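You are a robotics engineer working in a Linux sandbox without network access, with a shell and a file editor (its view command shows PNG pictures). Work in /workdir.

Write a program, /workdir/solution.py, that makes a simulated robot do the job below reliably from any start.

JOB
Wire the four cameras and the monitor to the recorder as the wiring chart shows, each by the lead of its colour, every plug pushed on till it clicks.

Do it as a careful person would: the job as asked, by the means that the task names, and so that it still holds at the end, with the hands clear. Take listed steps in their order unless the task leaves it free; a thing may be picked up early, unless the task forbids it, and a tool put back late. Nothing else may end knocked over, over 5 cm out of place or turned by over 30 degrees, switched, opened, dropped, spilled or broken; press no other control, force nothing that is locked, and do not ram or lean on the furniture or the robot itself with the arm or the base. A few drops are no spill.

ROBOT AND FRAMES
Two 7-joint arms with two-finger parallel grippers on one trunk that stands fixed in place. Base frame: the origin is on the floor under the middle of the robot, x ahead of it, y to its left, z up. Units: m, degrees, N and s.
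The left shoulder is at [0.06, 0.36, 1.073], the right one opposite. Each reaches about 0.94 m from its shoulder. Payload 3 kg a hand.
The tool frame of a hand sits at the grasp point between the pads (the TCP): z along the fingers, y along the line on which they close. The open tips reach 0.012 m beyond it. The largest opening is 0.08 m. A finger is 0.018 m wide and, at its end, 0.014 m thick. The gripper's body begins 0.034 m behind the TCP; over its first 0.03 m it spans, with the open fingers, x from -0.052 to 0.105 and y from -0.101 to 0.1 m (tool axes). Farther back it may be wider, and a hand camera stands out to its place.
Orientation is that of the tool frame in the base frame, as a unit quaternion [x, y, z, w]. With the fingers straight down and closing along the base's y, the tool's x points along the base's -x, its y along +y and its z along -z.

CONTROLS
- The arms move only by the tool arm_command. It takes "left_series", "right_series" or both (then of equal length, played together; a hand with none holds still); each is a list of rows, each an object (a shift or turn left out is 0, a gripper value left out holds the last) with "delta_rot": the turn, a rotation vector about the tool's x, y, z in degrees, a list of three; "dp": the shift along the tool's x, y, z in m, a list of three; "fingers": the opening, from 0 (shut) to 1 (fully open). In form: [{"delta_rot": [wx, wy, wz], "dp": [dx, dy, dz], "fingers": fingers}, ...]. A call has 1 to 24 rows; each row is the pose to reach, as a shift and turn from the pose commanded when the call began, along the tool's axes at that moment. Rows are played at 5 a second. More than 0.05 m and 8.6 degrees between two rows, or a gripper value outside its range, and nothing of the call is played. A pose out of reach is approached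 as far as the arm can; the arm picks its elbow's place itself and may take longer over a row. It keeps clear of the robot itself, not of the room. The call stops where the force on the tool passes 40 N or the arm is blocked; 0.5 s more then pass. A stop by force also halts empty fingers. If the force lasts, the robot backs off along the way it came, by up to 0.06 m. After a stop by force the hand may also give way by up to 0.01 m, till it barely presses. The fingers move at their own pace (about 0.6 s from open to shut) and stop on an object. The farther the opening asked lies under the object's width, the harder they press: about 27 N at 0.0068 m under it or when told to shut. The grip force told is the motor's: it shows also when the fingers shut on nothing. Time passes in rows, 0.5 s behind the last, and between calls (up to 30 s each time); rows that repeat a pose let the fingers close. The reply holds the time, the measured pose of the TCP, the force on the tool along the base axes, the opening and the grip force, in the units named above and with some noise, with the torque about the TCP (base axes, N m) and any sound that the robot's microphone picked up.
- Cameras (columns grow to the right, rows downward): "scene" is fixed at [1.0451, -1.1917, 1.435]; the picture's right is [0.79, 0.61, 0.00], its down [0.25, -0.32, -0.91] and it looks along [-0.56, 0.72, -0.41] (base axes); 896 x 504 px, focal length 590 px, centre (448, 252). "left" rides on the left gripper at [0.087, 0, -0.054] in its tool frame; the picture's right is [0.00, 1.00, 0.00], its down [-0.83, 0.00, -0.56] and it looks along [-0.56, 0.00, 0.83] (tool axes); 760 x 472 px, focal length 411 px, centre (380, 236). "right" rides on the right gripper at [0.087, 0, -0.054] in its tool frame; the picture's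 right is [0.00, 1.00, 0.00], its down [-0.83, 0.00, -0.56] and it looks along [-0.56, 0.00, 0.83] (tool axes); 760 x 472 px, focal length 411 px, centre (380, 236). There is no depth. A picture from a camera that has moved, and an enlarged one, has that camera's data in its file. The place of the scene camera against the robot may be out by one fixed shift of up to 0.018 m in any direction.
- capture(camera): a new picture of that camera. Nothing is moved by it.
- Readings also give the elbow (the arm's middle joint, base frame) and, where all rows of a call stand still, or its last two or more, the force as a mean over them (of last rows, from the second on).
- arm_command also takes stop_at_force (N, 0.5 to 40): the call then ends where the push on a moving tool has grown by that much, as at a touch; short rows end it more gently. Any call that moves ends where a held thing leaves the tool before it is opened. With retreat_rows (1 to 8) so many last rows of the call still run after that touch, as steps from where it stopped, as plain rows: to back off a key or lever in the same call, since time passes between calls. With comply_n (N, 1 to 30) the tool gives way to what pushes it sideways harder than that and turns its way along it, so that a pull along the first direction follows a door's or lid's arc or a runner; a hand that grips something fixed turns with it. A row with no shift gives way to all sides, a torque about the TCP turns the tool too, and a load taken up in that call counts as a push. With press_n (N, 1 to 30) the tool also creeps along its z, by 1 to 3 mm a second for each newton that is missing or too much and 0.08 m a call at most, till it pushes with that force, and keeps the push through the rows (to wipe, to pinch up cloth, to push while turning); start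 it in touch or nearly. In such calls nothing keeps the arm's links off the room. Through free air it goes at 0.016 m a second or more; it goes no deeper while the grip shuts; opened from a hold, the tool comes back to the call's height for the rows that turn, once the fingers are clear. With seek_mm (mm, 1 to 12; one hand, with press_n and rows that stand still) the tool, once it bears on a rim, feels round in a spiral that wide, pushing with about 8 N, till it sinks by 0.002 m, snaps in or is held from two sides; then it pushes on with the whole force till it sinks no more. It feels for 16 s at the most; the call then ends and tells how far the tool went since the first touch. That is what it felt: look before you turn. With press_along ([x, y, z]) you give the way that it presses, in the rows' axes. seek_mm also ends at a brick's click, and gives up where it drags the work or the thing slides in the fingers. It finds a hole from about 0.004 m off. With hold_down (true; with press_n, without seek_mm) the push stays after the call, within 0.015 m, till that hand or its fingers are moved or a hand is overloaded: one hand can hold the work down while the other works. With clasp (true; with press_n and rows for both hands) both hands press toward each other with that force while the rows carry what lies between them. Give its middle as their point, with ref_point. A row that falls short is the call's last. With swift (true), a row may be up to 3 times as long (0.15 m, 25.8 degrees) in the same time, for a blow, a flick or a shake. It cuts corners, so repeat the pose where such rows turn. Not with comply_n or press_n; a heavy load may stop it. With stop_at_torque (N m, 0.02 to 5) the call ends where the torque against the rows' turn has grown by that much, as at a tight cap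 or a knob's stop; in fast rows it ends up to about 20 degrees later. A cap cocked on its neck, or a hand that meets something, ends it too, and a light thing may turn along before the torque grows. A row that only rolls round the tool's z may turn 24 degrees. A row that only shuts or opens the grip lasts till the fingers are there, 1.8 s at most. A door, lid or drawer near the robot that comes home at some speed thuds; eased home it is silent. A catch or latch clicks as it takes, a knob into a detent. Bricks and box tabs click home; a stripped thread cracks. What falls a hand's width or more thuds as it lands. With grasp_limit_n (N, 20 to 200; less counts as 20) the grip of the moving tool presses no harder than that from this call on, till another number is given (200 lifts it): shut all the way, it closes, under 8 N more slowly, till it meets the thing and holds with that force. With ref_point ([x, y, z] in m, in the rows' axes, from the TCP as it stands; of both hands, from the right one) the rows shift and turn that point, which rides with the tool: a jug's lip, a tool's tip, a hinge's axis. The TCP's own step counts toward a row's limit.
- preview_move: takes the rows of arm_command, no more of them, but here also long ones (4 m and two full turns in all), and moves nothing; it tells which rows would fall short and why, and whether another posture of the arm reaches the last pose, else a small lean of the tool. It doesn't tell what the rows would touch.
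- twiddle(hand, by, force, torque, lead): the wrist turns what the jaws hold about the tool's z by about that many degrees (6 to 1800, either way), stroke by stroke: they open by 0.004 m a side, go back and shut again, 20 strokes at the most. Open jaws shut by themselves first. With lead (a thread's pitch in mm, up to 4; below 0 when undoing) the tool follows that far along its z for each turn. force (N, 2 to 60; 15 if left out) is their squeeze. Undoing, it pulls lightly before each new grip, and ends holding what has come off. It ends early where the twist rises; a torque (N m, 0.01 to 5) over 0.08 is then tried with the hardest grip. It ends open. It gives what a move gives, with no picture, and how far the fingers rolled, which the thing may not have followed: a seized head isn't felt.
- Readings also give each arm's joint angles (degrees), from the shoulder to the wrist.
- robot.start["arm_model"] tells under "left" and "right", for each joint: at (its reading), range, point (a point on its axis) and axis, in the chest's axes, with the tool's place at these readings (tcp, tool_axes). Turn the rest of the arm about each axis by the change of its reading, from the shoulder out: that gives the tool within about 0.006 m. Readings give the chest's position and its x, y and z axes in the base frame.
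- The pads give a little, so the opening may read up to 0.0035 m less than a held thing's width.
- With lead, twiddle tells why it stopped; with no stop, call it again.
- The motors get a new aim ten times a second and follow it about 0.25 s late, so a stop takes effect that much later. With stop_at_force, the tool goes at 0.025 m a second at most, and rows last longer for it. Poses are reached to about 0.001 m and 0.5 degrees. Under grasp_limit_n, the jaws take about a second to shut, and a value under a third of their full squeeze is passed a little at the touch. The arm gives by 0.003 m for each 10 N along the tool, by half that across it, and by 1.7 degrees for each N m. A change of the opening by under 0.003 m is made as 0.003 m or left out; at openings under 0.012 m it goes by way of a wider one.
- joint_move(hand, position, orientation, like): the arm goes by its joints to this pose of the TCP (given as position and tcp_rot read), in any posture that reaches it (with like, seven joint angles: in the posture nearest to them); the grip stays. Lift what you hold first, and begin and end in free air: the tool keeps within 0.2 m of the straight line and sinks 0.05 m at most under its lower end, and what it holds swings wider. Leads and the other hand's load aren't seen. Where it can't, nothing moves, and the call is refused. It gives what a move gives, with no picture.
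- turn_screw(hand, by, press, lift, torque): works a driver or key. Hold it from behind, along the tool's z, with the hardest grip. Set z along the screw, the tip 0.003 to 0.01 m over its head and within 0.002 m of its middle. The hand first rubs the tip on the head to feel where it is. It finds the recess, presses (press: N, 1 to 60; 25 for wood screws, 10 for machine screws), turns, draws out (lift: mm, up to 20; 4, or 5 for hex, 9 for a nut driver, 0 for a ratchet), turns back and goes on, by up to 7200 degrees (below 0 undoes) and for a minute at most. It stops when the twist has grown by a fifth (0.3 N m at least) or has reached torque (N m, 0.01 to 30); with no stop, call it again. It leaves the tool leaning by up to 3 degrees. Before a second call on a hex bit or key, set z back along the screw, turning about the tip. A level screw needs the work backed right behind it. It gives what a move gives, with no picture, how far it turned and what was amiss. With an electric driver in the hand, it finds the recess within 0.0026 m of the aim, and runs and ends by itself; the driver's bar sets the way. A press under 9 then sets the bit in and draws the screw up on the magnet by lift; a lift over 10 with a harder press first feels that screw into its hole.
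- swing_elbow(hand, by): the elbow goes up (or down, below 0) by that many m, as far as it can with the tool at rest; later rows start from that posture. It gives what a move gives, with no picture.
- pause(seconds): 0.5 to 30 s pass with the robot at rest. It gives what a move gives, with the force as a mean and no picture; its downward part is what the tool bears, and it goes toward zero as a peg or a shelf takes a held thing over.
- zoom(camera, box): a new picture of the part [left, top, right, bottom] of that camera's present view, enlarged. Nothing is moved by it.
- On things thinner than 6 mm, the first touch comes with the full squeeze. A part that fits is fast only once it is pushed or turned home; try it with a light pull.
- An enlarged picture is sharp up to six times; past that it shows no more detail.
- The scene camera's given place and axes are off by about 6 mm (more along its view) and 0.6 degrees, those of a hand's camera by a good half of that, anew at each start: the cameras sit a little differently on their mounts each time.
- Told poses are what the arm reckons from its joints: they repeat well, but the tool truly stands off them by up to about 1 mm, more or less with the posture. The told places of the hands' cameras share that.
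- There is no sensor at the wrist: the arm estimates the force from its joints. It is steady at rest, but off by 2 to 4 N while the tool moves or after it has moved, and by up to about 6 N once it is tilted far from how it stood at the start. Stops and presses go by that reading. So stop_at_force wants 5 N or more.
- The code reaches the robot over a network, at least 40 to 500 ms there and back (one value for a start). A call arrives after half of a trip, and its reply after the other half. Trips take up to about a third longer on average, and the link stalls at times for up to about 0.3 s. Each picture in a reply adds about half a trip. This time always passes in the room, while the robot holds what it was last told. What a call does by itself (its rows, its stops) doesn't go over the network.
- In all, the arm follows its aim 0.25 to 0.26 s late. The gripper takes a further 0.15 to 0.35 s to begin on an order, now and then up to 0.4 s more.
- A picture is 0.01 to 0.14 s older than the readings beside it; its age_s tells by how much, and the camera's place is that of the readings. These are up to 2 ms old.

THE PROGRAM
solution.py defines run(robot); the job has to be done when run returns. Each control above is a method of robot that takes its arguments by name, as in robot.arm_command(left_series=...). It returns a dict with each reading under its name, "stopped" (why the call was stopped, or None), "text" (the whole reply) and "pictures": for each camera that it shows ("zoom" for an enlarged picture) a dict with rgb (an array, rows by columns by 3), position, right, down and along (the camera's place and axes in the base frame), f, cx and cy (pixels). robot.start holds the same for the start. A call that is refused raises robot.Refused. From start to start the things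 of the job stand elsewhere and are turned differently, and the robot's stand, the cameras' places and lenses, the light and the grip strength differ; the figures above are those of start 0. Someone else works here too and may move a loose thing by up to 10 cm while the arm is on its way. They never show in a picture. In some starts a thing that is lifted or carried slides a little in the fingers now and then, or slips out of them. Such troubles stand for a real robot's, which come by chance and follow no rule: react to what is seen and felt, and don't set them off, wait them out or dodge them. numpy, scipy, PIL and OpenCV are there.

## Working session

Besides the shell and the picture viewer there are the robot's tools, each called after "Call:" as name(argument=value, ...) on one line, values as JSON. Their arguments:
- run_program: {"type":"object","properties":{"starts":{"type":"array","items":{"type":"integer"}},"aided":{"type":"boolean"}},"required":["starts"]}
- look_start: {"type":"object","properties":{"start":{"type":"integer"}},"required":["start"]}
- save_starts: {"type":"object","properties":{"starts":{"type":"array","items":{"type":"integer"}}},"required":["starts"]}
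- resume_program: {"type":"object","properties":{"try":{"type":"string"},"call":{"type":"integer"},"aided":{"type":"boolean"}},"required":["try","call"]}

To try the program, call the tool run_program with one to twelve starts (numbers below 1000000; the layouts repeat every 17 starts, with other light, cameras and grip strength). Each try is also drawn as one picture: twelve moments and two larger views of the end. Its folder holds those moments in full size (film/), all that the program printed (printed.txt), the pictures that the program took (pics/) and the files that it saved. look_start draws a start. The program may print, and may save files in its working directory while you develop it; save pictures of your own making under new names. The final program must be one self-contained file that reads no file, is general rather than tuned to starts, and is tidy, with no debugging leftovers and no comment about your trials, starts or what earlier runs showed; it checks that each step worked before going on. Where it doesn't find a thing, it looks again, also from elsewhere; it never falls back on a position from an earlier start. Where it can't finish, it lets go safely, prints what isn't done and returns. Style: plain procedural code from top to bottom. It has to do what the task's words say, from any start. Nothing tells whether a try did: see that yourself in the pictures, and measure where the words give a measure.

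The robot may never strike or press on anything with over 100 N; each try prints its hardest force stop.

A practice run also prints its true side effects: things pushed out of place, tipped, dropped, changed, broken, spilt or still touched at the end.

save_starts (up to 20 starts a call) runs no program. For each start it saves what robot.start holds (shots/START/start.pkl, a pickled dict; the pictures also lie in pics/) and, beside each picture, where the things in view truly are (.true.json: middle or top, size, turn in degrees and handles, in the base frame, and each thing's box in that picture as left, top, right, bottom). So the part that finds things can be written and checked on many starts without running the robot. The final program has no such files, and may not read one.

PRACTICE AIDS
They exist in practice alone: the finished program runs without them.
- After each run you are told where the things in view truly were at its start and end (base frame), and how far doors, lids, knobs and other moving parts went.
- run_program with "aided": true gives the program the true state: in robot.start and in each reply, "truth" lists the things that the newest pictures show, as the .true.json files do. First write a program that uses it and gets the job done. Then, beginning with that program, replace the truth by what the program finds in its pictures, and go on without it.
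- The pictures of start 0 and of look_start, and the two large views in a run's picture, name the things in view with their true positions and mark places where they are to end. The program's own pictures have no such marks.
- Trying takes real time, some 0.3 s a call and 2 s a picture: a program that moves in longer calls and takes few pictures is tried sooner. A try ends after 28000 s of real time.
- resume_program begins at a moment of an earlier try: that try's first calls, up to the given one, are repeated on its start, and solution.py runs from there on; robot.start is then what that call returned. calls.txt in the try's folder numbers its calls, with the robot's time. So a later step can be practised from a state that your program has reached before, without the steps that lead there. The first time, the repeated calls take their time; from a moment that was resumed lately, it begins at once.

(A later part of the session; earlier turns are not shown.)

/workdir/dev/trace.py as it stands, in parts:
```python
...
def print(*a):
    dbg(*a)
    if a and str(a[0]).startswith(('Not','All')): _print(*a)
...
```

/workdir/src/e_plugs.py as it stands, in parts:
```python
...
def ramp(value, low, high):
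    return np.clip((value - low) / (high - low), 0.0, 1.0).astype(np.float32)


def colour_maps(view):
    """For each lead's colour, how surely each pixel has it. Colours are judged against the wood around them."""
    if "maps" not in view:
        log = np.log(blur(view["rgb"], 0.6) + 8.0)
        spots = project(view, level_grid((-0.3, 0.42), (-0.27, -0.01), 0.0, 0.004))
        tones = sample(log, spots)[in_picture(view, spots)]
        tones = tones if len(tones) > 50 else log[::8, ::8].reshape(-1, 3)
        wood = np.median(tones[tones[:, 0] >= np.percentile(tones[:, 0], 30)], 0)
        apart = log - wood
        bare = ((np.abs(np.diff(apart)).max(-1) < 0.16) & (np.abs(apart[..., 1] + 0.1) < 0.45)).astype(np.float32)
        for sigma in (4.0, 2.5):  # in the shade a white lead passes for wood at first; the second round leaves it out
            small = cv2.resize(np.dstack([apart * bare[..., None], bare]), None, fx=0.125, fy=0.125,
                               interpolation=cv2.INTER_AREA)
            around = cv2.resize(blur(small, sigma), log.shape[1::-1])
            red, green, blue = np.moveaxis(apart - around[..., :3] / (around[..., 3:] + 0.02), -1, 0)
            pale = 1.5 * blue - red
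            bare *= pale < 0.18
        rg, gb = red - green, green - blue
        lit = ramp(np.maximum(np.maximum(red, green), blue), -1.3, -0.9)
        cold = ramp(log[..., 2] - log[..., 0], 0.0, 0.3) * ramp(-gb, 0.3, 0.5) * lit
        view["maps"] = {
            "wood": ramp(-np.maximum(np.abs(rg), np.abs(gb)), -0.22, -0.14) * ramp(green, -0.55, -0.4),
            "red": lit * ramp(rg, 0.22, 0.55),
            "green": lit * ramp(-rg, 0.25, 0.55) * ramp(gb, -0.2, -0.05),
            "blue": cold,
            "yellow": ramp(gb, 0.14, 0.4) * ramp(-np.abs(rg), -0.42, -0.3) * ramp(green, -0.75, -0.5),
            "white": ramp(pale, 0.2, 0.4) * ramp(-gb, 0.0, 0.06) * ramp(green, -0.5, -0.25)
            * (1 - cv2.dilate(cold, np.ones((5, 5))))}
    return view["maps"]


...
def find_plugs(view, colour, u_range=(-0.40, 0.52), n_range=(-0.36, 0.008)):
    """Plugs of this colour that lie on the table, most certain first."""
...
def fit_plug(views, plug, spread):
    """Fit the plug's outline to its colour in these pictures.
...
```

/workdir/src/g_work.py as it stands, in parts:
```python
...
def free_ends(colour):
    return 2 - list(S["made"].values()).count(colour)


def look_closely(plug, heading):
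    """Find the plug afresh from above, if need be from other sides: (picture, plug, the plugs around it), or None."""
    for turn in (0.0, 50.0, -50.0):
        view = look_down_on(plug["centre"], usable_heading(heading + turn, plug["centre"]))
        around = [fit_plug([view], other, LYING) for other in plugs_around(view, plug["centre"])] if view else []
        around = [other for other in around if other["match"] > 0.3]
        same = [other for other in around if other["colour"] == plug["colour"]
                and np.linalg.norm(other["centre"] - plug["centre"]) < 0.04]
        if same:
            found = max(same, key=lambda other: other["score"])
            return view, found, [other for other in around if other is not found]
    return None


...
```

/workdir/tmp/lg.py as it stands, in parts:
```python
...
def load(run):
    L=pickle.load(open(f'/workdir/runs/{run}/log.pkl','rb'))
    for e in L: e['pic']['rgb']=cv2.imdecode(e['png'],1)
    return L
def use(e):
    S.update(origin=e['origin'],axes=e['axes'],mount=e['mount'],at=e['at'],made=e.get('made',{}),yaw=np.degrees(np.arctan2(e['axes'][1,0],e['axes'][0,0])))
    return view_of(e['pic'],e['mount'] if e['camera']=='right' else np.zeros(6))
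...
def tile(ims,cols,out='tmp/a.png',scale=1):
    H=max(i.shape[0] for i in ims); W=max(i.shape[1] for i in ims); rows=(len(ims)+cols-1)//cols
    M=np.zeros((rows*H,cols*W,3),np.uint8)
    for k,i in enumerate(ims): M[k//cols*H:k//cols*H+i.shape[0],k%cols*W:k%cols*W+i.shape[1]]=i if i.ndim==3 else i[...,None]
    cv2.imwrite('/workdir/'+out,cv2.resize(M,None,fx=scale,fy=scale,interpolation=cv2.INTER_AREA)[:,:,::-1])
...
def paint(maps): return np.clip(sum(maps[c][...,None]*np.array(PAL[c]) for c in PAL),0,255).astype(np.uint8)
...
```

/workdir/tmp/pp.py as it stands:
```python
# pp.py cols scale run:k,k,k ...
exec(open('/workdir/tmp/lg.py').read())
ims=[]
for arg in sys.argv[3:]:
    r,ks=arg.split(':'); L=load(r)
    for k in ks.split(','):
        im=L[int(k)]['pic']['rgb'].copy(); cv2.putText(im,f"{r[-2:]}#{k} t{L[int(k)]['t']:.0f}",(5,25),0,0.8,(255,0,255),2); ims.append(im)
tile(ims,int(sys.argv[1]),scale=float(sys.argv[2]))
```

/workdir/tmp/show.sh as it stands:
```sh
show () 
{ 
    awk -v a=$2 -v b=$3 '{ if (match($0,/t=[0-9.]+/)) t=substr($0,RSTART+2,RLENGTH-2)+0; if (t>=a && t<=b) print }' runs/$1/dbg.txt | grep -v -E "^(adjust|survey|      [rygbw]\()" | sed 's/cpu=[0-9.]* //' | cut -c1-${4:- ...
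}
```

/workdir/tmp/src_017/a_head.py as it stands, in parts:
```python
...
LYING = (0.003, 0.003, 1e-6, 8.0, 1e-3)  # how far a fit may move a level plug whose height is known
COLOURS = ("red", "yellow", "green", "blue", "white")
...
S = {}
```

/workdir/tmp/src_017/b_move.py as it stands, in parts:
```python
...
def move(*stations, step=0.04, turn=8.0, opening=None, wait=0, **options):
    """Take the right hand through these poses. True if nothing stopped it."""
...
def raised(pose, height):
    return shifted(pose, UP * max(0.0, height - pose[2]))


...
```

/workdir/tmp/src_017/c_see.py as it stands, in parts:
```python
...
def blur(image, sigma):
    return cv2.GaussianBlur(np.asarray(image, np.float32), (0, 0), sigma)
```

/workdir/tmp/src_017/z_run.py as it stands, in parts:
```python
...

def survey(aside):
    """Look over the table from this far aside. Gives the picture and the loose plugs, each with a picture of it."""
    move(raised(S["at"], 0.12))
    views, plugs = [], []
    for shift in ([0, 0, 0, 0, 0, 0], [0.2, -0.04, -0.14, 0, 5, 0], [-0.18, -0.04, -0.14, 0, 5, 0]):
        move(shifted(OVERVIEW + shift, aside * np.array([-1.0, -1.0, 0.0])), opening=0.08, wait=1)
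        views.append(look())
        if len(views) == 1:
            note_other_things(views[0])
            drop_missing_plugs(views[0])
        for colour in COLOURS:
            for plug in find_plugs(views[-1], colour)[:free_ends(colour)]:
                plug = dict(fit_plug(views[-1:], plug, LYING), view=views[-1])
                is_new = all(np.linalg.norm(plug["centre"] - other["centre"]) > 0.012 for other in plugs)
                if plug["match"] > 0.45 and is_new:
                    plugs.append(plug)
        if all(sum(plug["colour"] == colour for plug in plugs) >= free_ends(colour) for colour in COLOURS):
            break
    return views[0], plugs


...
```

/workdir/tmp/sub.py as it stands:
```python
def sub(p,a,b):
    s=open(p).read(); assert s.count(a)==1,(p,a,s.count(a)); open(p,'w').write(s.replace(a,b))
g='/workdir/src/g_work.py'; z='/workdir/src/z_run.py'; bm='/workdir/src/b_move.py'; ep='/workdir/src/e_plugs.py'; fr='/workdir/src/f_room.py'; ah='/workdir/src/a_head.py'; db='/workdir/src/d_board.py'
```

```bash
cd /workdir && grep -A1 "^survey" runs/018_start117/dbg.txt | cut -c1-220 | grep -v "^--" | tail -22; python - <<'E'
exec(open('/workdir/tmp/lg.py').read())
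L=load('018_start117'); ims=[]
for k in (10,66):
    v=use(L[k]); ims+=[v['rgb'],paint(colour_maps(v))]
tile(ims,2)
E
```

```text
survey t=45 cpu=5.4 pic12: 
      r(-0.140,-0.260,181|0.8); r(0.280,-0.256,1|0.7); y(-0.106,-0.172,180|0.9); g(-0.220,-0.092,170|0.7); g(0.197,-0.132,-4|0.7); b(0.338,-0.109,0|0.8); b(-0.065,-0.026,148|0.8); w(-0.244,-0.220,182|0.8); w(0.179,-0.200
survey t=125 cpu=4.7 pic19: 
      r(-0.140,-0.259,180|0.8); r(0.279,-0.256,0|0.7); y(-0.106,-0.162,172|0.9); g(-0.220,-0.092,171|0.7); g(0.197,-0.132,-4|0.5); b(0.126,-0.112,18|0.8); w(-0.245,-0.220,182|0.8); w(0.178,-0.200,3|0.7)
survey t=170 cpu=4.2 pic26: 
      r(-0.140,-0.260,180|0.8); r(0.279,-0.256,1|0.7); y(-0.106,-0.161,171|0.7); g(-0.220,-0.093,171|0.7); g(0.197,-0.132,-3|0.6); w(-0.245,-0.220,182|0.8); w(0.178,-0.200,3|0.7)
survey t=235 cpu=3.5 pic33: 
      r(-0.140,-0.259,180|0.8); r(0.279,-0.256,0|0.7); g(-0.092,-0.097,164|0.7); w(-0.245,-0.220,182|0.8); w(0.178,-0.200,3|0.7)
survey t=283 cpu=4.5 pic40: 
      r(-0.140,-0.259,180|0.8); r(0.279,-0.256,-0|0.7); y(-0.105,-0.161,172|0.6); w(-0.244,-0.220,182|0.8); w(0.179,-0.200,3|0.7)
survey t=358 cpu=5.6 pic47: 
      r(-0.140,-0.259,180|0.8); r(0.279,-0.256,0|0.7); w(-0.016,-0.098,158|0.9)
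survey t=402 cpu=5.1 pic54: 
      r(-0.140,-0.260,181|0.8); r(0.280,-0.256,0|0.7)
survey t=450 cpu=5.2 pic61: 
      r(0.231,-0.251,345|0.7)
survey t=494 cpu=4.6 pic68: 
      
survey t=506 cpu=4.3 pic71: 
      
survey t=520 cpu=5.8 pic74: 
      
```

View /workdir/tmp/a.png

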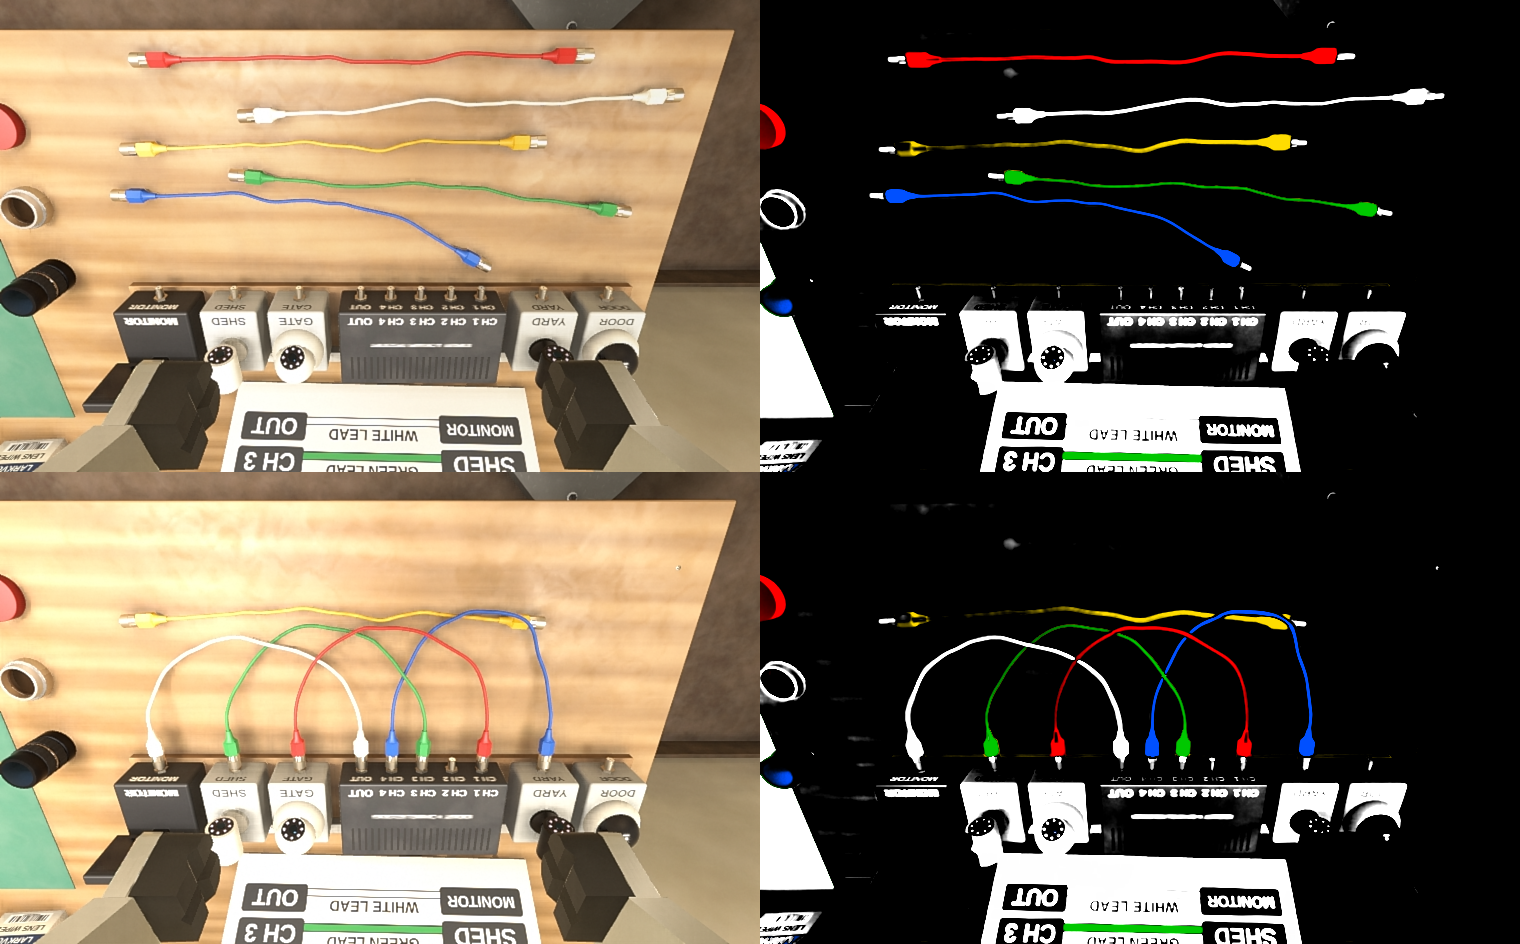

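Call:
save_starts(starts=[500,501,502,503,504,505,506,507,508,509,510,511,512,513,514,515,516,517,518,519])

```text
shots/500: start.pkl, pics/000_scene.true.json, pics/000_right.true.json, pics/000_left.true.json
shots/501: start.pkl, pics/000_scene.true.json, pics/000_right.true.json, pics/000_left.true.json
shots/502: start.pkl, pics/000_scene.true.json, pics/000_right.true.json, pics/000_left.true.json
shots/503: start.pkl, pics/000_scene.true.json, pics/000_right.true.json, pics/000_left.true.json
shots/504: start.pkl, pics/000_scene.true.json, pics/000_right.true.json, pics/000_left.true.json
shots/505: start.pkl, pics/000_scene.true.json, pics/000_right.true.json, pics/000_left.true.json
shots/506: start.pkl, pics/000_scene.true.json, pics/000_right.true.json, pics/000_left.true.json
shots/507: start.pkl, pics/000_scene.true.json, pics/000_right.true.json, pics/000_left.true.json
shots/508: start.pkl, pics/000_scene.true.json, pics/000_right.true.json, pics/000_left.true.json
shots/509: start.pkl, pics/000_scene.true.json, pics/000_right.true.json, pics/000_left.true.json
shots/510: start.pkl, pics/000_scene.true.json, pics/000_right.true.json, pics/000_left.true.json
shots/511: start.pkl, pics/000_scene.true.json, pics/000_right.true.json, pics/000_left.true.json
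shots/512: start.pkl, pics/000_scene.true.json, pics/000_right.true.json, pics/000_left.true.json
shots/513: start.pkl, pics/000_scene.true.json, pics/000_right.true.json, pics/000_left.true.json
shots/514: start.pkl, pics/000_scene.true.json, pics/000_right.true.json, pics/000_left.true.json
shots/515: start.pkl, pics/000_scene.true.json, pics/000_right.true.json, pics/000_left.true.json
shots/516: start.pkl, pics/000_scene.true.json, pics/000_right.true.json, pics/000_left.true.json
shots/517: start.pkl, pics/000_scene.true.json, pics/000_right.true.json, pics/000_left.true.json
shots/518: start.pkl, pics/000_scene.true.json, pics/000_right.true.json, pics/000_left.true.json
shots/519: start.pkl, pics/000_scene.true.json, pics/000_right.true.json, pics/000_left.true.json
```

```bash
cd /workdir && python - <<'E'
exec(open('/workdir/tmp/lg.py').read())
np.set_printoptions(suppress=True,linewidth=200,precision=0)
L=load('018_start117')
rgb=L[66]['pic']['rgb']
for y in range(139,158,2): print(y,' '.join('%3d,%3d,%3d '%tuple(rgb[y,x]) for x in (142,148,154,185,230,420,520)))
E
ls shots | tr '\n' ' '; cat shots/0/pics/000_right.true.json | head -c 900
```

```text
139 228,182,133  232,184,129  239,190,139  255,216,164  255,221,161  252,216, 99  179,145,108 
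141 218,180,120  244,209,126  213,154, 56  254,221,169  255,249,153  255,228,110  185,142, 98 
143 255,255,203  255,255,191  255,227, 89  255,228,159  255,248,158  188,148, 93  186,159,154 
145 255,255,201  255,255,191  255,253,146  255,255,166  254,240,183  195,155,113  113,130,195 
147 255,255,199  255,255,189  255,255,189  250,242,159  255,249,197  198,156,113  160,143,145 
149 255,255,179  255,255,169  255,255,170  254,241,183  255,255,204  205,160,114  244,191, 70 
151 254,254,150  255,255,149  255,255,127  255,243,189  254,254,202  211,166,119  255,227, 75 
153 255,255,148  254,254,147  255,248,119  255,247,190  255,254,201  203,160,113  255,229, 76 
155 255,251,157  255,251,159  252,220,143  255,249,192  254,253,199  199,158,112  255,231, 86 
157 248,210,152  251,216,159  254,217,164  255,252,195  255,253,200  211,143,105  209,175, 98 
0 1 10 11 12 13 14 15 16 2 3 4 5 500 501 502 503 504 505 506 507 508 509 510 511 512 513 514 515 516 517 518 519 6 7 8 9 {"time_s": 0.0, "things": [{"name": "yellow patch lead", "centre": [0.734, -0.061, 0.744], "corners": [[0.859, -0.197, 0.748], [0.859, -0.197, 0.748], [0.627, 0.089, 0.748], [0.627, 0.089, 0.748]], "top_z": 0.749, "box": [446, 216, 736, 363]}, {"name": "yellow patch plug", "centre": [0.614, 0.11, 0.748], "size": [0.015, 0.017, 0.05], "yaw": -125.0, "tilt": 89, "foot_top_z": [0.74, 0.756], "box": [733, 198, 760, 220]}, {"name": "yellow patch plug", "centre": [0.876, -0.214, 0.748], "size": [0.015, 0.017, 0.05], "yaw": 31.0, "tilt": 90, "foot_top_z": [0.74, 0.755], "box": [416, 360, 448, 383]}, {"name": "blue patch lead", "centre": [0.688, 0.026, 0.743], "corners": [[0.546, 0.136, 0.748], [0.817, -0.095, 0.748], [0.817, -0.095, 0.748], [0.546, 0.136, 0.748]], "top_z": 0.748, "box": [526, 170, 760, 342]}, {"name": "blue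 patch plug", "centre": [0.532, 0.156, 0.748], "size": [0.015, 0.017, 0.
```

```bash
cd /workdir && python - <<'E'
exec(open('/workdir/tmp/lg.py').read())
L=load('018_start117'); ims=[]
for k,e in enumerate(L):
    if k>=9 and k<35 or k>65: 
        r=e['pic']['rgb']; print(k,e['tag'].split('/')[0],'mean %.0f med %.0f clipR %.2f'%(r.mean(),np.median(r.mean(2)),(r[...,0]>252).mean()),end=' | ')
for k in (11,13,27,67):
    v=use(L[k]); ims+=[v['rgb']]
tile(ims,2,scale=0.9)
E
```

```text
9 read_chart mean 137 med 145 clipR 0.03 | 10 survey mean 154 med 168 clipR 0.11 | 11 survey mean 155 med 171 clipR 0.13 | 12 survey mean 143 med 156 clipR 0.11 | 13 look_down_on mean 162 med 176 clipR 0.15 | 14 grasp mean 152 med 158 clipR 0.17 | 15 caught_a_cable mean 146 med 153 clipR 0.11 | 16 push_on mean 117 med 122 clipR 0.00 | 17 survey mean 172 med 191 clipR 0.40 | 18 survey mean 159 med 176 clipR 0.20 | 19 survey mean 150 med 163 clipR 0.23 | 20 look_down_on mean 176 med 186 clipR 0.39 | 21 grasp mean 151 med 154 clipR 0.10 | 22 caught_a_cable mean 147 med 150 clipR 0.06 | 23 push_on mean 123 med 131 clipR 0.00 | 24 survey mean 164 med 180 clipR 0.30 | 25 survey mean 163 med 181 clipR 0.27 | 26 survey mean 147 med 161 clipR 0.18 | 27 look_down_on mean 154 med 170 clipR 0.10 | 28 grasp mean 149 med 156 clipR 0.05 | 29 caught_a_cable mean 143 med 151 clipR 0.02 | 30 push_on mean 122 med 125 clipR 0.00 | 31 survey mean 159 med 172 clipR 0.21 | 32 survey mean 155 med 172 clipR 0.14 | 33 survey mean 144 med 157 clipR 0.12 | 34 look_down_on mean 144 med 161 clipR 0.03 | 66 survey mean 169 med 186 clipR 0.35 | 67 survey mean 159 med 176 clipR 0.20 | 68 survey mean 137 med 151 clipR 0.04 | 69 survey mean 147 med 162 clipR 0.13 | 70 survey mean 154 med 176 clipR 0.23 | 71 survey mean 136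 med 141 clipR 0.14 | 72 survey mean 146 med 153 clipR 0.23 | 73 survey mean 141 med 163 clipR 0.15 | 74 survey mean 119 med 115 clipR 0.03 | 75 look_down_on mean 143 med 146 clipR 0.10 | 76 look_down_on mean 145 med 147 clipR 0.20 | 77 look_down_on mean 133 med 135 clipR 0.02 | 
```

View /workdir/tmp/a.png

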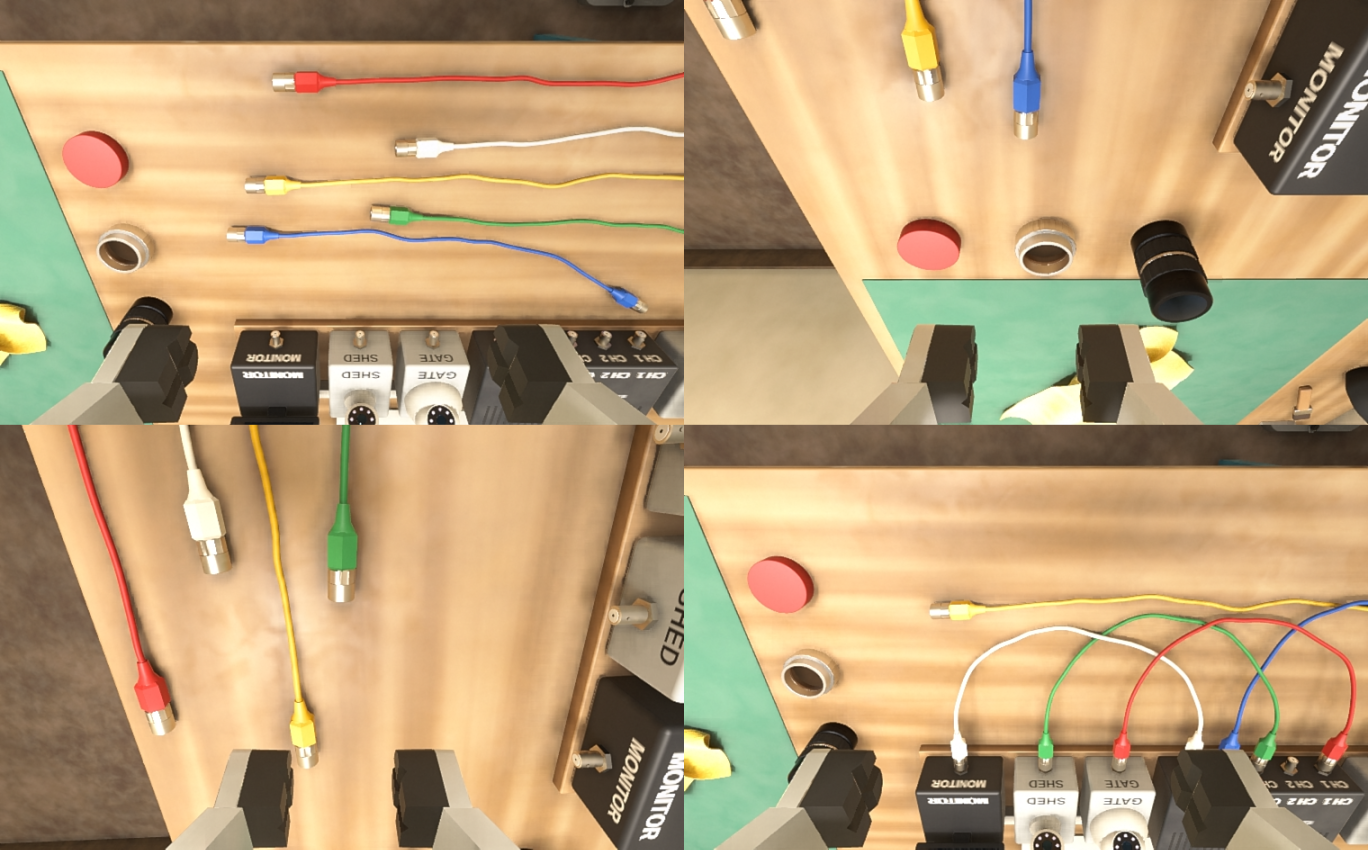

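```bash
cd /workdir && cp -r src tmp/src_018 && python - <<'E'
exec(open('tmp/sub.py').read())
sub(ep,'''        log = np.log(blur(view["rgb"], 0.6) + 8.0)
''','''        rgb = blur(view["rgb"], 0.6)
        log = np.log(rgb + 8.0)
''')
sub(ep,'''        view["maps"] = {
''','''        # Glare washes yellow out: it is judged more keenly where bright, and takes in the burnt-out spots next to it.
        yellow = (ramp(gb * (1.0 + 1.3 * ramp(rgb[..., 1], 215.0, 250.0)), 0.14, 0.4) * ramp(-np.abs(rg), -0.42, -0.3)
                  * ramp(green, -0.75, -0.5))
        burnt = ramp(rgb[..., 1], 246.0, 253.0) * ramp(-rgb[..., 2], -228.0, -212.0) * ramp(green, 0.05, 0.1)
        view["maps"] = {
''')
sub(ep,'''            "yellow": ramp(gb, 0.14, 0.4) * ramp(-np.abs(rg), -0.42, -0.3) * ramp(green, -0.75, -0.5),
''','''            "yellow": np.maximum(yellow, burnt * cv2.dilate(yellow, np.ones((9, 9)))),
''')
E
cat > tmp/yv.py <<'E'
exec(open('/workdir/tmp/lg.py').read())
ims=[]
for run,ks in (('018_start117',(10,11,17,66,67,20)),('017_start110',(10,42)),('017_start109',(23,)),('017_start107',(10,42))):
    L=pickle.load(open(f'/workdir/runs/{run}/log.pkl','rb'))
    for k in ks:
        e=L[k]; e['pic']['rgb']=cv2.imdecode(e['png'],1); v=use(e)
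        P=[fit_plug([v],p,LYING) for p in find_plugs(v,'yellow')[:3]]
        print(run,k,['(%.3f,%.3f,%.0f) s%.2f m%.2f'%(*p['centre'][:2],p['heading'],p['score'],p['match']) for p in P])
        if k in(10,11,66,67,20) and run.endswith('117'): ims+=[v['rgb'][:300],paint(colour_maps(v))[:300]]
tile(ims[:8],2)
E
python tmp/yv.py
```

```text
018_start117 10 ['(-0.106,-0.172,180) s1.00 m0.92', '(0.312,-0.164,4) s0.87 m0.64']
018_start117 11 ['(0.312,-0.165,2) s0.65 m0.56']
018_start117 17 ['(-0.106,-0.162,172) s0.92 m0.87', '(0.312,-0.163,4) s0.69 m0.45']
018_start117 66 ['(0.312,-0.164,6) s0.80 m0.55', '(-0.104,-0.162,174) s0.73 m0.37']
018_start117 67 ['(0.313,-0.164,4) s0.73 m0.58']
018_start117 20 ['(0.311,-0.163,1) s0.91 m0.66']
017_start110 10 ['(0.326,-0.137,3) s1.00 m0.90', '(-0.093,-0.151,181) s1.00 m0.97']
017_start110 42 ['(-0.092,-0.151,175) s1.00 m0.96', '(0.326,-0.137,3) s1.00 m0.90']
017_start109 23 ['(0.355,-0.164,-0) s1.00 m0.89']
017_start107 10 ['(0.386,-0.127,349) s0.86 m0.78', '(-0.023,-0.039,164) s0.76 m0.58']
017_start107 42 ['(0.340,-0.127,5) s0.90 m0.81', '(-0.057,-0.048,148) s0.87 m0.72']
```

View /workdir/tmp/a.png

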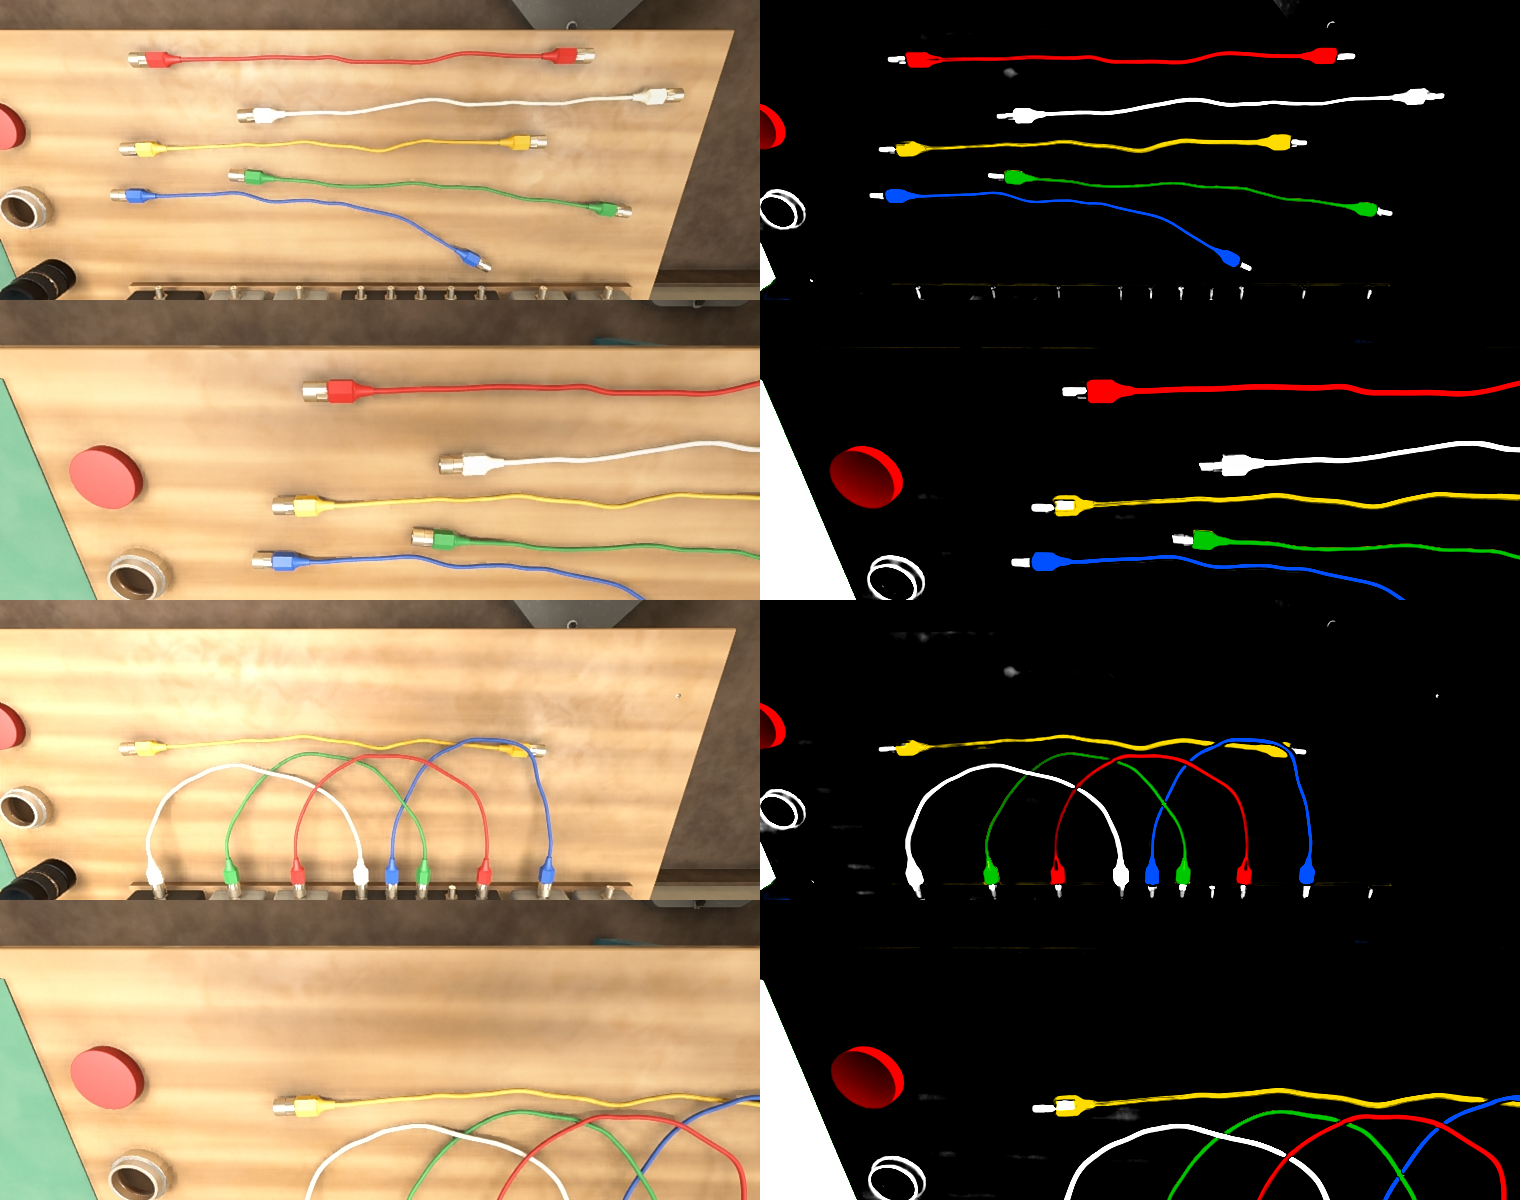

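```bash
cd /workdir && python - <<'E'
exec(open('tmp/sub.py').read())
sub(ep,'''        # Glare washes yellow out: it is judged more keenly where bright, and takes in the burnt-out spots next to it.
''','''        # Glare washes yellow out: it is judged more keenly where bright, and takes in the burnt-out spots amid it.
''')
sub(ep,'''        burnt = ramp(rgb[..., 1], 246.0, 253.0) * ramp(-rgb[..., 2], -228.0, -212.0) * ramp(green, 0.05, 0.1)
''','''        burnt = ramp(rgb[..., 1], 244.0, 252.0) * cv2.morphologyEx(yellow, cv2.MORPH_CLOSE, np.ones((15, 15)))
''')
sub(ep,'''np.maximum(yellow, burnt * cv2.dilate(yellow, np.ones((9, 9)))),''','''np.maximum(yellow, burnt),''')
sub(ep,'''            * (1 - cv2.dilate(cold, np.ones((5, 5))))}''','''            * (1 - cv2.dilate(cold, np.ones((5, 5)))) * (1 - burnt)}''')
E
python tmp/yv.py
```

```text
018_start117 10 ['(-0.106,-0.172,180) s1.00 m0.92', '(0.311,-0.164,3) s0.73 m0.52']
018_start117 11 ['(0.313,-0.164,3) s0.87 m0.64']
018_start117 17 ['(-0.106,-0.162,172) s0.92 m0.87', '(0.297,-0.166,201) s0.54 m0.14']
018_start117 66 ['(-0.104,-0.162,174) s0.73 m0.37', '(0.297,-0.167,200) s0.60 m0.21']
018_start117 67 ['(0.314,-0.164,5) s0.86 m0.66']
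018_start117 20 ['(0.310,-0.163,2) s0.83 m0.56']
017_start110 10 ['(0.326,-0.137,3) s1.00 m0.90', '(-0.093,-0.151,181) s1.00 m0.97']
017_start110 42 ['(-0.092,-0.151,175) s1.00 m0.96', '(0.326,-0.137,3) s1.00 m0.89']
017_start109 23 ['(0.355,-0.164,-0) s1.00 m0.89']
017_start107 10 ['(0.386,-0.127,349) s0.86 m0.78', '(-0.023,-0.039,164) s0.76 m0.58']
017_start107 42 ['(0.340,-0.127,5) s0.90 m0.81', '(-0.057,-0.048,148) s0.87 m0.72']
```

```bash
cd /workdir && python - <<'E'
exec(open('tmp/sub.py').read())
sub(ep,'''        burnt = ramp(rgb[..., 1], 244.0, 252.0) * cv2.morphologyEx(yellow, cv2.MORPH_CLOSE, np.ones((15, 15)))
''','''        burnt = ramp(rgb[..., 1], 245.0, 252.0) * ramp(green, 0.04, 0.09) * np.maximum(
            cv2.morphologyEx(yellow, cv2.MORPH_CLOSE, np.ones((15, 15))),
            cv2.dilate(yellow, np.ones((9, 9))) * ramp(-rgb[..., 2], -228.0, -212.0))
''')
sub(z,'''def survey(aside):
    """Look over the table from this far aside. Gives the picture and the loose plugs, each with a picture of it."""
    move(raised(S["at"], 0.12))
    views, plugs = [], []
''','''def is_apart(plug, plugs, distance):
    return all(np.linalg.norm(plug["centre"] - other["centre"]) > distance for other in plugs)


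def missing_colours(plugs):
    return [colour for colour in COLOURS if sum(plug["colour"] == colour for plug in plugs) < free_ends(colour)]


def survey(aside):
    """Look over the table from this far aside. Gives the picture and the loose plugs, each with a picture of it.

    While plugs are missing, it looks from lower down on either side, and then closely at what may be one of them.
    """
    move(raised(S["at"], 0.12))
    views, plugs, doubtful = [], [], []
''')
sub(z,'''                is_new = all(np.linalg.norm(plug["centre"] - other["centre"]) > 0.012 for other in plugs)
                if plug["match"] > 0.45 and is_new:
                    plugs.append(plug)
        if all(sum(plug["colour"] == colour for plug in plugs) >= free_ends(colour) for colour in COLOURS):
            break
    return views[0], plugs
''','''                if is_apart(plug, plugs, 0.012):
                    (plugs if plug["match"] > 0.45 else doubtful).append(plug)
        if not missing_colours(plugs):
            break
    checked = []
    for plug in sorted(doubtful, key=lambda item: -item["score"]):
        if plug["colour"] in missing_colours(plugs) and is_apart(plug, plugs + checked, 0.02) and len(checked) < 2:
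            checked.append(plug)
            seen = look_closely(plug, plug["heading"], turns=(0.0,))
            if seen and is_apart(seen[1], plugs, 0.012):
                plugs.append(dict(seen[1], view=seen[0]))
    return views[0], plugs
''')
sub(g,'''def look_closely(plug, heading):
''','''def look_closely(plug, heading, turns=(0.0, 50.0, -50.0)):
''')
sub(g,'''    for turn in (0.0, 50.0, -50.0):
        view = look_down_on''','''    for turn in turns:
        view = look_down_on''')
E
python tmp/yv.py; . tmp/show.sh; show 018_start119 366 400 220;  grep seated_plug runs/018_start119/dbg.txt | cut -c1-120
```

```text
018_start117 10 ['(-0.106,-0.172,180) s1.00 m0.92', '(0.312,-0.164,4) s0.86 m0.64']
018_start117 11 ['(0.313,-0.164,3) s0.92 m0.72']
018_start117 17 ['(-0.106,-0.162,172) s0.92 m0.87', '(0.312,-0.163,4) s0.71 m0.47']
018_start117 66 ['(0.312,-0.164,6) s0.79 m0.56', '(-0.104,-0.162,174) s0.73 m0.37']
018_start117 67 ['(0.314,-0.164,4) s0.94 m0.74']
018_start117 20 ['(0.311,-0.163,1) s0.84 m0.72']
017_start110 10 ['(0.326,-0.137,3) s1.00 m0.90', '(-0.093,-0.151,181) s1.00 m0.97']
017_start110 42 ['(-0.092,-0.151,175) s1.00 m0.96', '(0.326,-0.137,3) s1.00 m0.90']
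017_start109 23 ['(0.355,-0.164,-0) s1.00 m0.89']
017_start107 10 ['(0.386,-0.127,349) s0.86 m0.78', '(-0.023,-0.039,164) s0.76 m0.58']
017_start107 42 ['(0.340,-0.127,5) s0.90 m0.81', '(-0.057,-0.048,148) s0.87 m0.72']
choose_step t=371 pic48: =========== push yellow(-0.126,-0.103)>None:18.3 hd171 
      alt take white(0.298,-0.206)>MONITOR:20.8 take yellow(-0.126,-0.103)>DOOR LAY:20.9 take white(-0.125,-0.198)>MONITOR LAY:22.8 take red(-0.072,-0.246)>CH 1:25.9
look_closely t=376 pic49: yellow[-0.1259 -0.1025 0.0080] hd172 p0 s1.00 m0.95
    push plan 4.3 [-0.0742 -0.0941 0.0130 81.9 0.0 0.0] -> [-0.0873 -0.1862 0.0130 81.9 0.0 0.0]
    mv t=378.5 ok=True goal[-0.0742 -0.0941 0.0830 81.9 0.0 0.0] meas[-0.0742 -0.0932 0.0827 81.7 -0.1 -0.1] F=[0.1, 0.0, -0.2] w=0.0  
    mv t=382.6 ok=True goal[-0.0742 -0.0941 0.0130 81.9 0.0 0.0] meas[-0.0741 -0.0951 0.0135 82.1 -0.1 -0.1] F=[0.5, 0.1, 0.9] w=0.0  
push_aside t=387 pic49: True
    mv t=388.1 ok=True goal[-0.0861 -0.1783 0.1200 81.9 0.0 0.0] meas[-0.0858 -0.1794 0.1201 81.9 0.0 0.1] F=[1.0, -0.2, -0.9] w=0.0 heard: pop 
seated_plug t=744 cpu=0.1 pic94: DOOR yellow[-0.2308 -0.0144 0.0335] hd90 p0 s0.00 m0.94
seated_plug t=744 cpu=0.0 pic94: YARD blue[-0.1508 -0.0146 0.0335] hd89 p0 s0.00 m0.84
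seated_plug t=744 cpu=0.0 pic94: CH 1 red[-0.0740 -0.0146 0.0335] hd90 p0 s0.00 m0.87
seated_plug t=746 cpu=0.1 pic95: CH 2 yellow[-0.0379 -0.0148 0.0335] hd91 p0 s0.00 m0.95
seated_plug t=746 cpu=0.0 pic95: CH 3 green[-0.0010 -0.0157 0.0335] hd92 p-0 s0.00 m0.82
seated_plug t=746 cpu=0.0 pic95: CH 4 blue[0.0334 -0.0149 0.0335] hd83 p-0 s0.00 m0.83
seated_plug t=746 cpu=0.0 pic95: OUT white[0.0742 -0.0137 0.0335] hd89 p-0 s0.00 m0.86
seated_plug t=749 cpu=0.1 pic96: GATE red[0.1492 -0.0151 0.0335] hd90 p0 s0.00 m0.86
seated_plug t=749 cpu=0.0 pic96: SHED green[0.2294 -0.0142 0.0335] hd90 p-0 s0.00 m0.80
seated_plug t=749 cpu=0.0 pic96: MONITOR white[0.3225 -0.0134 0.0335] hd89 p0 s0.00 m0.81
```

```bash
cd /workdir && python tmp/pp.py 3 0.66 018_start119:46,49,50,54,91,95; grep -n "pop\|seated" runs/018_start119/dbg.txt | cut -c1-60 | head -5; . tmp/show.sh; show 018_start119 400 450 200 | grep -v "^      alt"
```

```text
99:    mv t=388.1 ok=True goal[-0.0861 -0.1783 0.1200 81.9 0
202:seated_plug t=744 cpu=0.1 pic94: DOOR yellow[-0.2308 -0.
203:seated_plug t=744 cpu=0.0 pic94: YARD blue[-0.1508 -0.01
204:seated_plug t=744 cpu=0.0 pic94: CH 1 red[-0.0740 -0.014
205:seated_plug t=746 cpu=0.1 pic95: CH 2 yellow[-0.0379 -0.
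choose_step t=401 pic52: =========== take blue(-0.194,-0.178)>YARD:-15.0 hd147 
look_closely t=407 pic53: blue[-0.1925 -0.1773 0.0080] hd148 p0 s1.00 m0.89
    plan 0.0 [-0.1898 -0.1790 0.0149 147.8 10.0 0.0] turn 0 open 0.027
    fit2 blue[-0.1925 -0.1771 0.0078] hd148 p-0 s1.00 m0.83
    plan 0.0 [-0.1898 -0.1788 0.0157 147.8 10.0 0.0] turn 0 open 0.027
    mv t=414.1 ok=True goal[-0.1898 -0.1788 0.0157 147.8 10.0 0.0] meas[-0.1905 -0.1789 0.0158 147.9 10.1 0.1] F=[0.8, -1.0, 2.0] w=0.027  
    mv t=415.4 ok=True goal[-0.1898 -0.1788 0.0157 147.8 10.0 0.0] meas[-0.1903 -0.1789 0.0161 147.7 10.2 -0.4] F=[0.7, -0.8, 1.6] w=0.0148  
grasp t=417 pic55: [-0.0020 0.0000 0.0073 10.0]
fit_held_plug t=421 pic56: [-0.0015 -0.0007 0.0071 19.0] m0.57
    mv t=441.5 ok=False goal[-0.1507 -0.0357 0.0397 90.0 19.0 0.0] meas[-0.1509 -0.0172 0.0409 89.4 17.0 -0.7] F=[-0.4, 0.2, -0.2] w=0.0146 the right tool went since the first touch: [0.0049, 0.0057, 
push_on t=445 pic56: True
```

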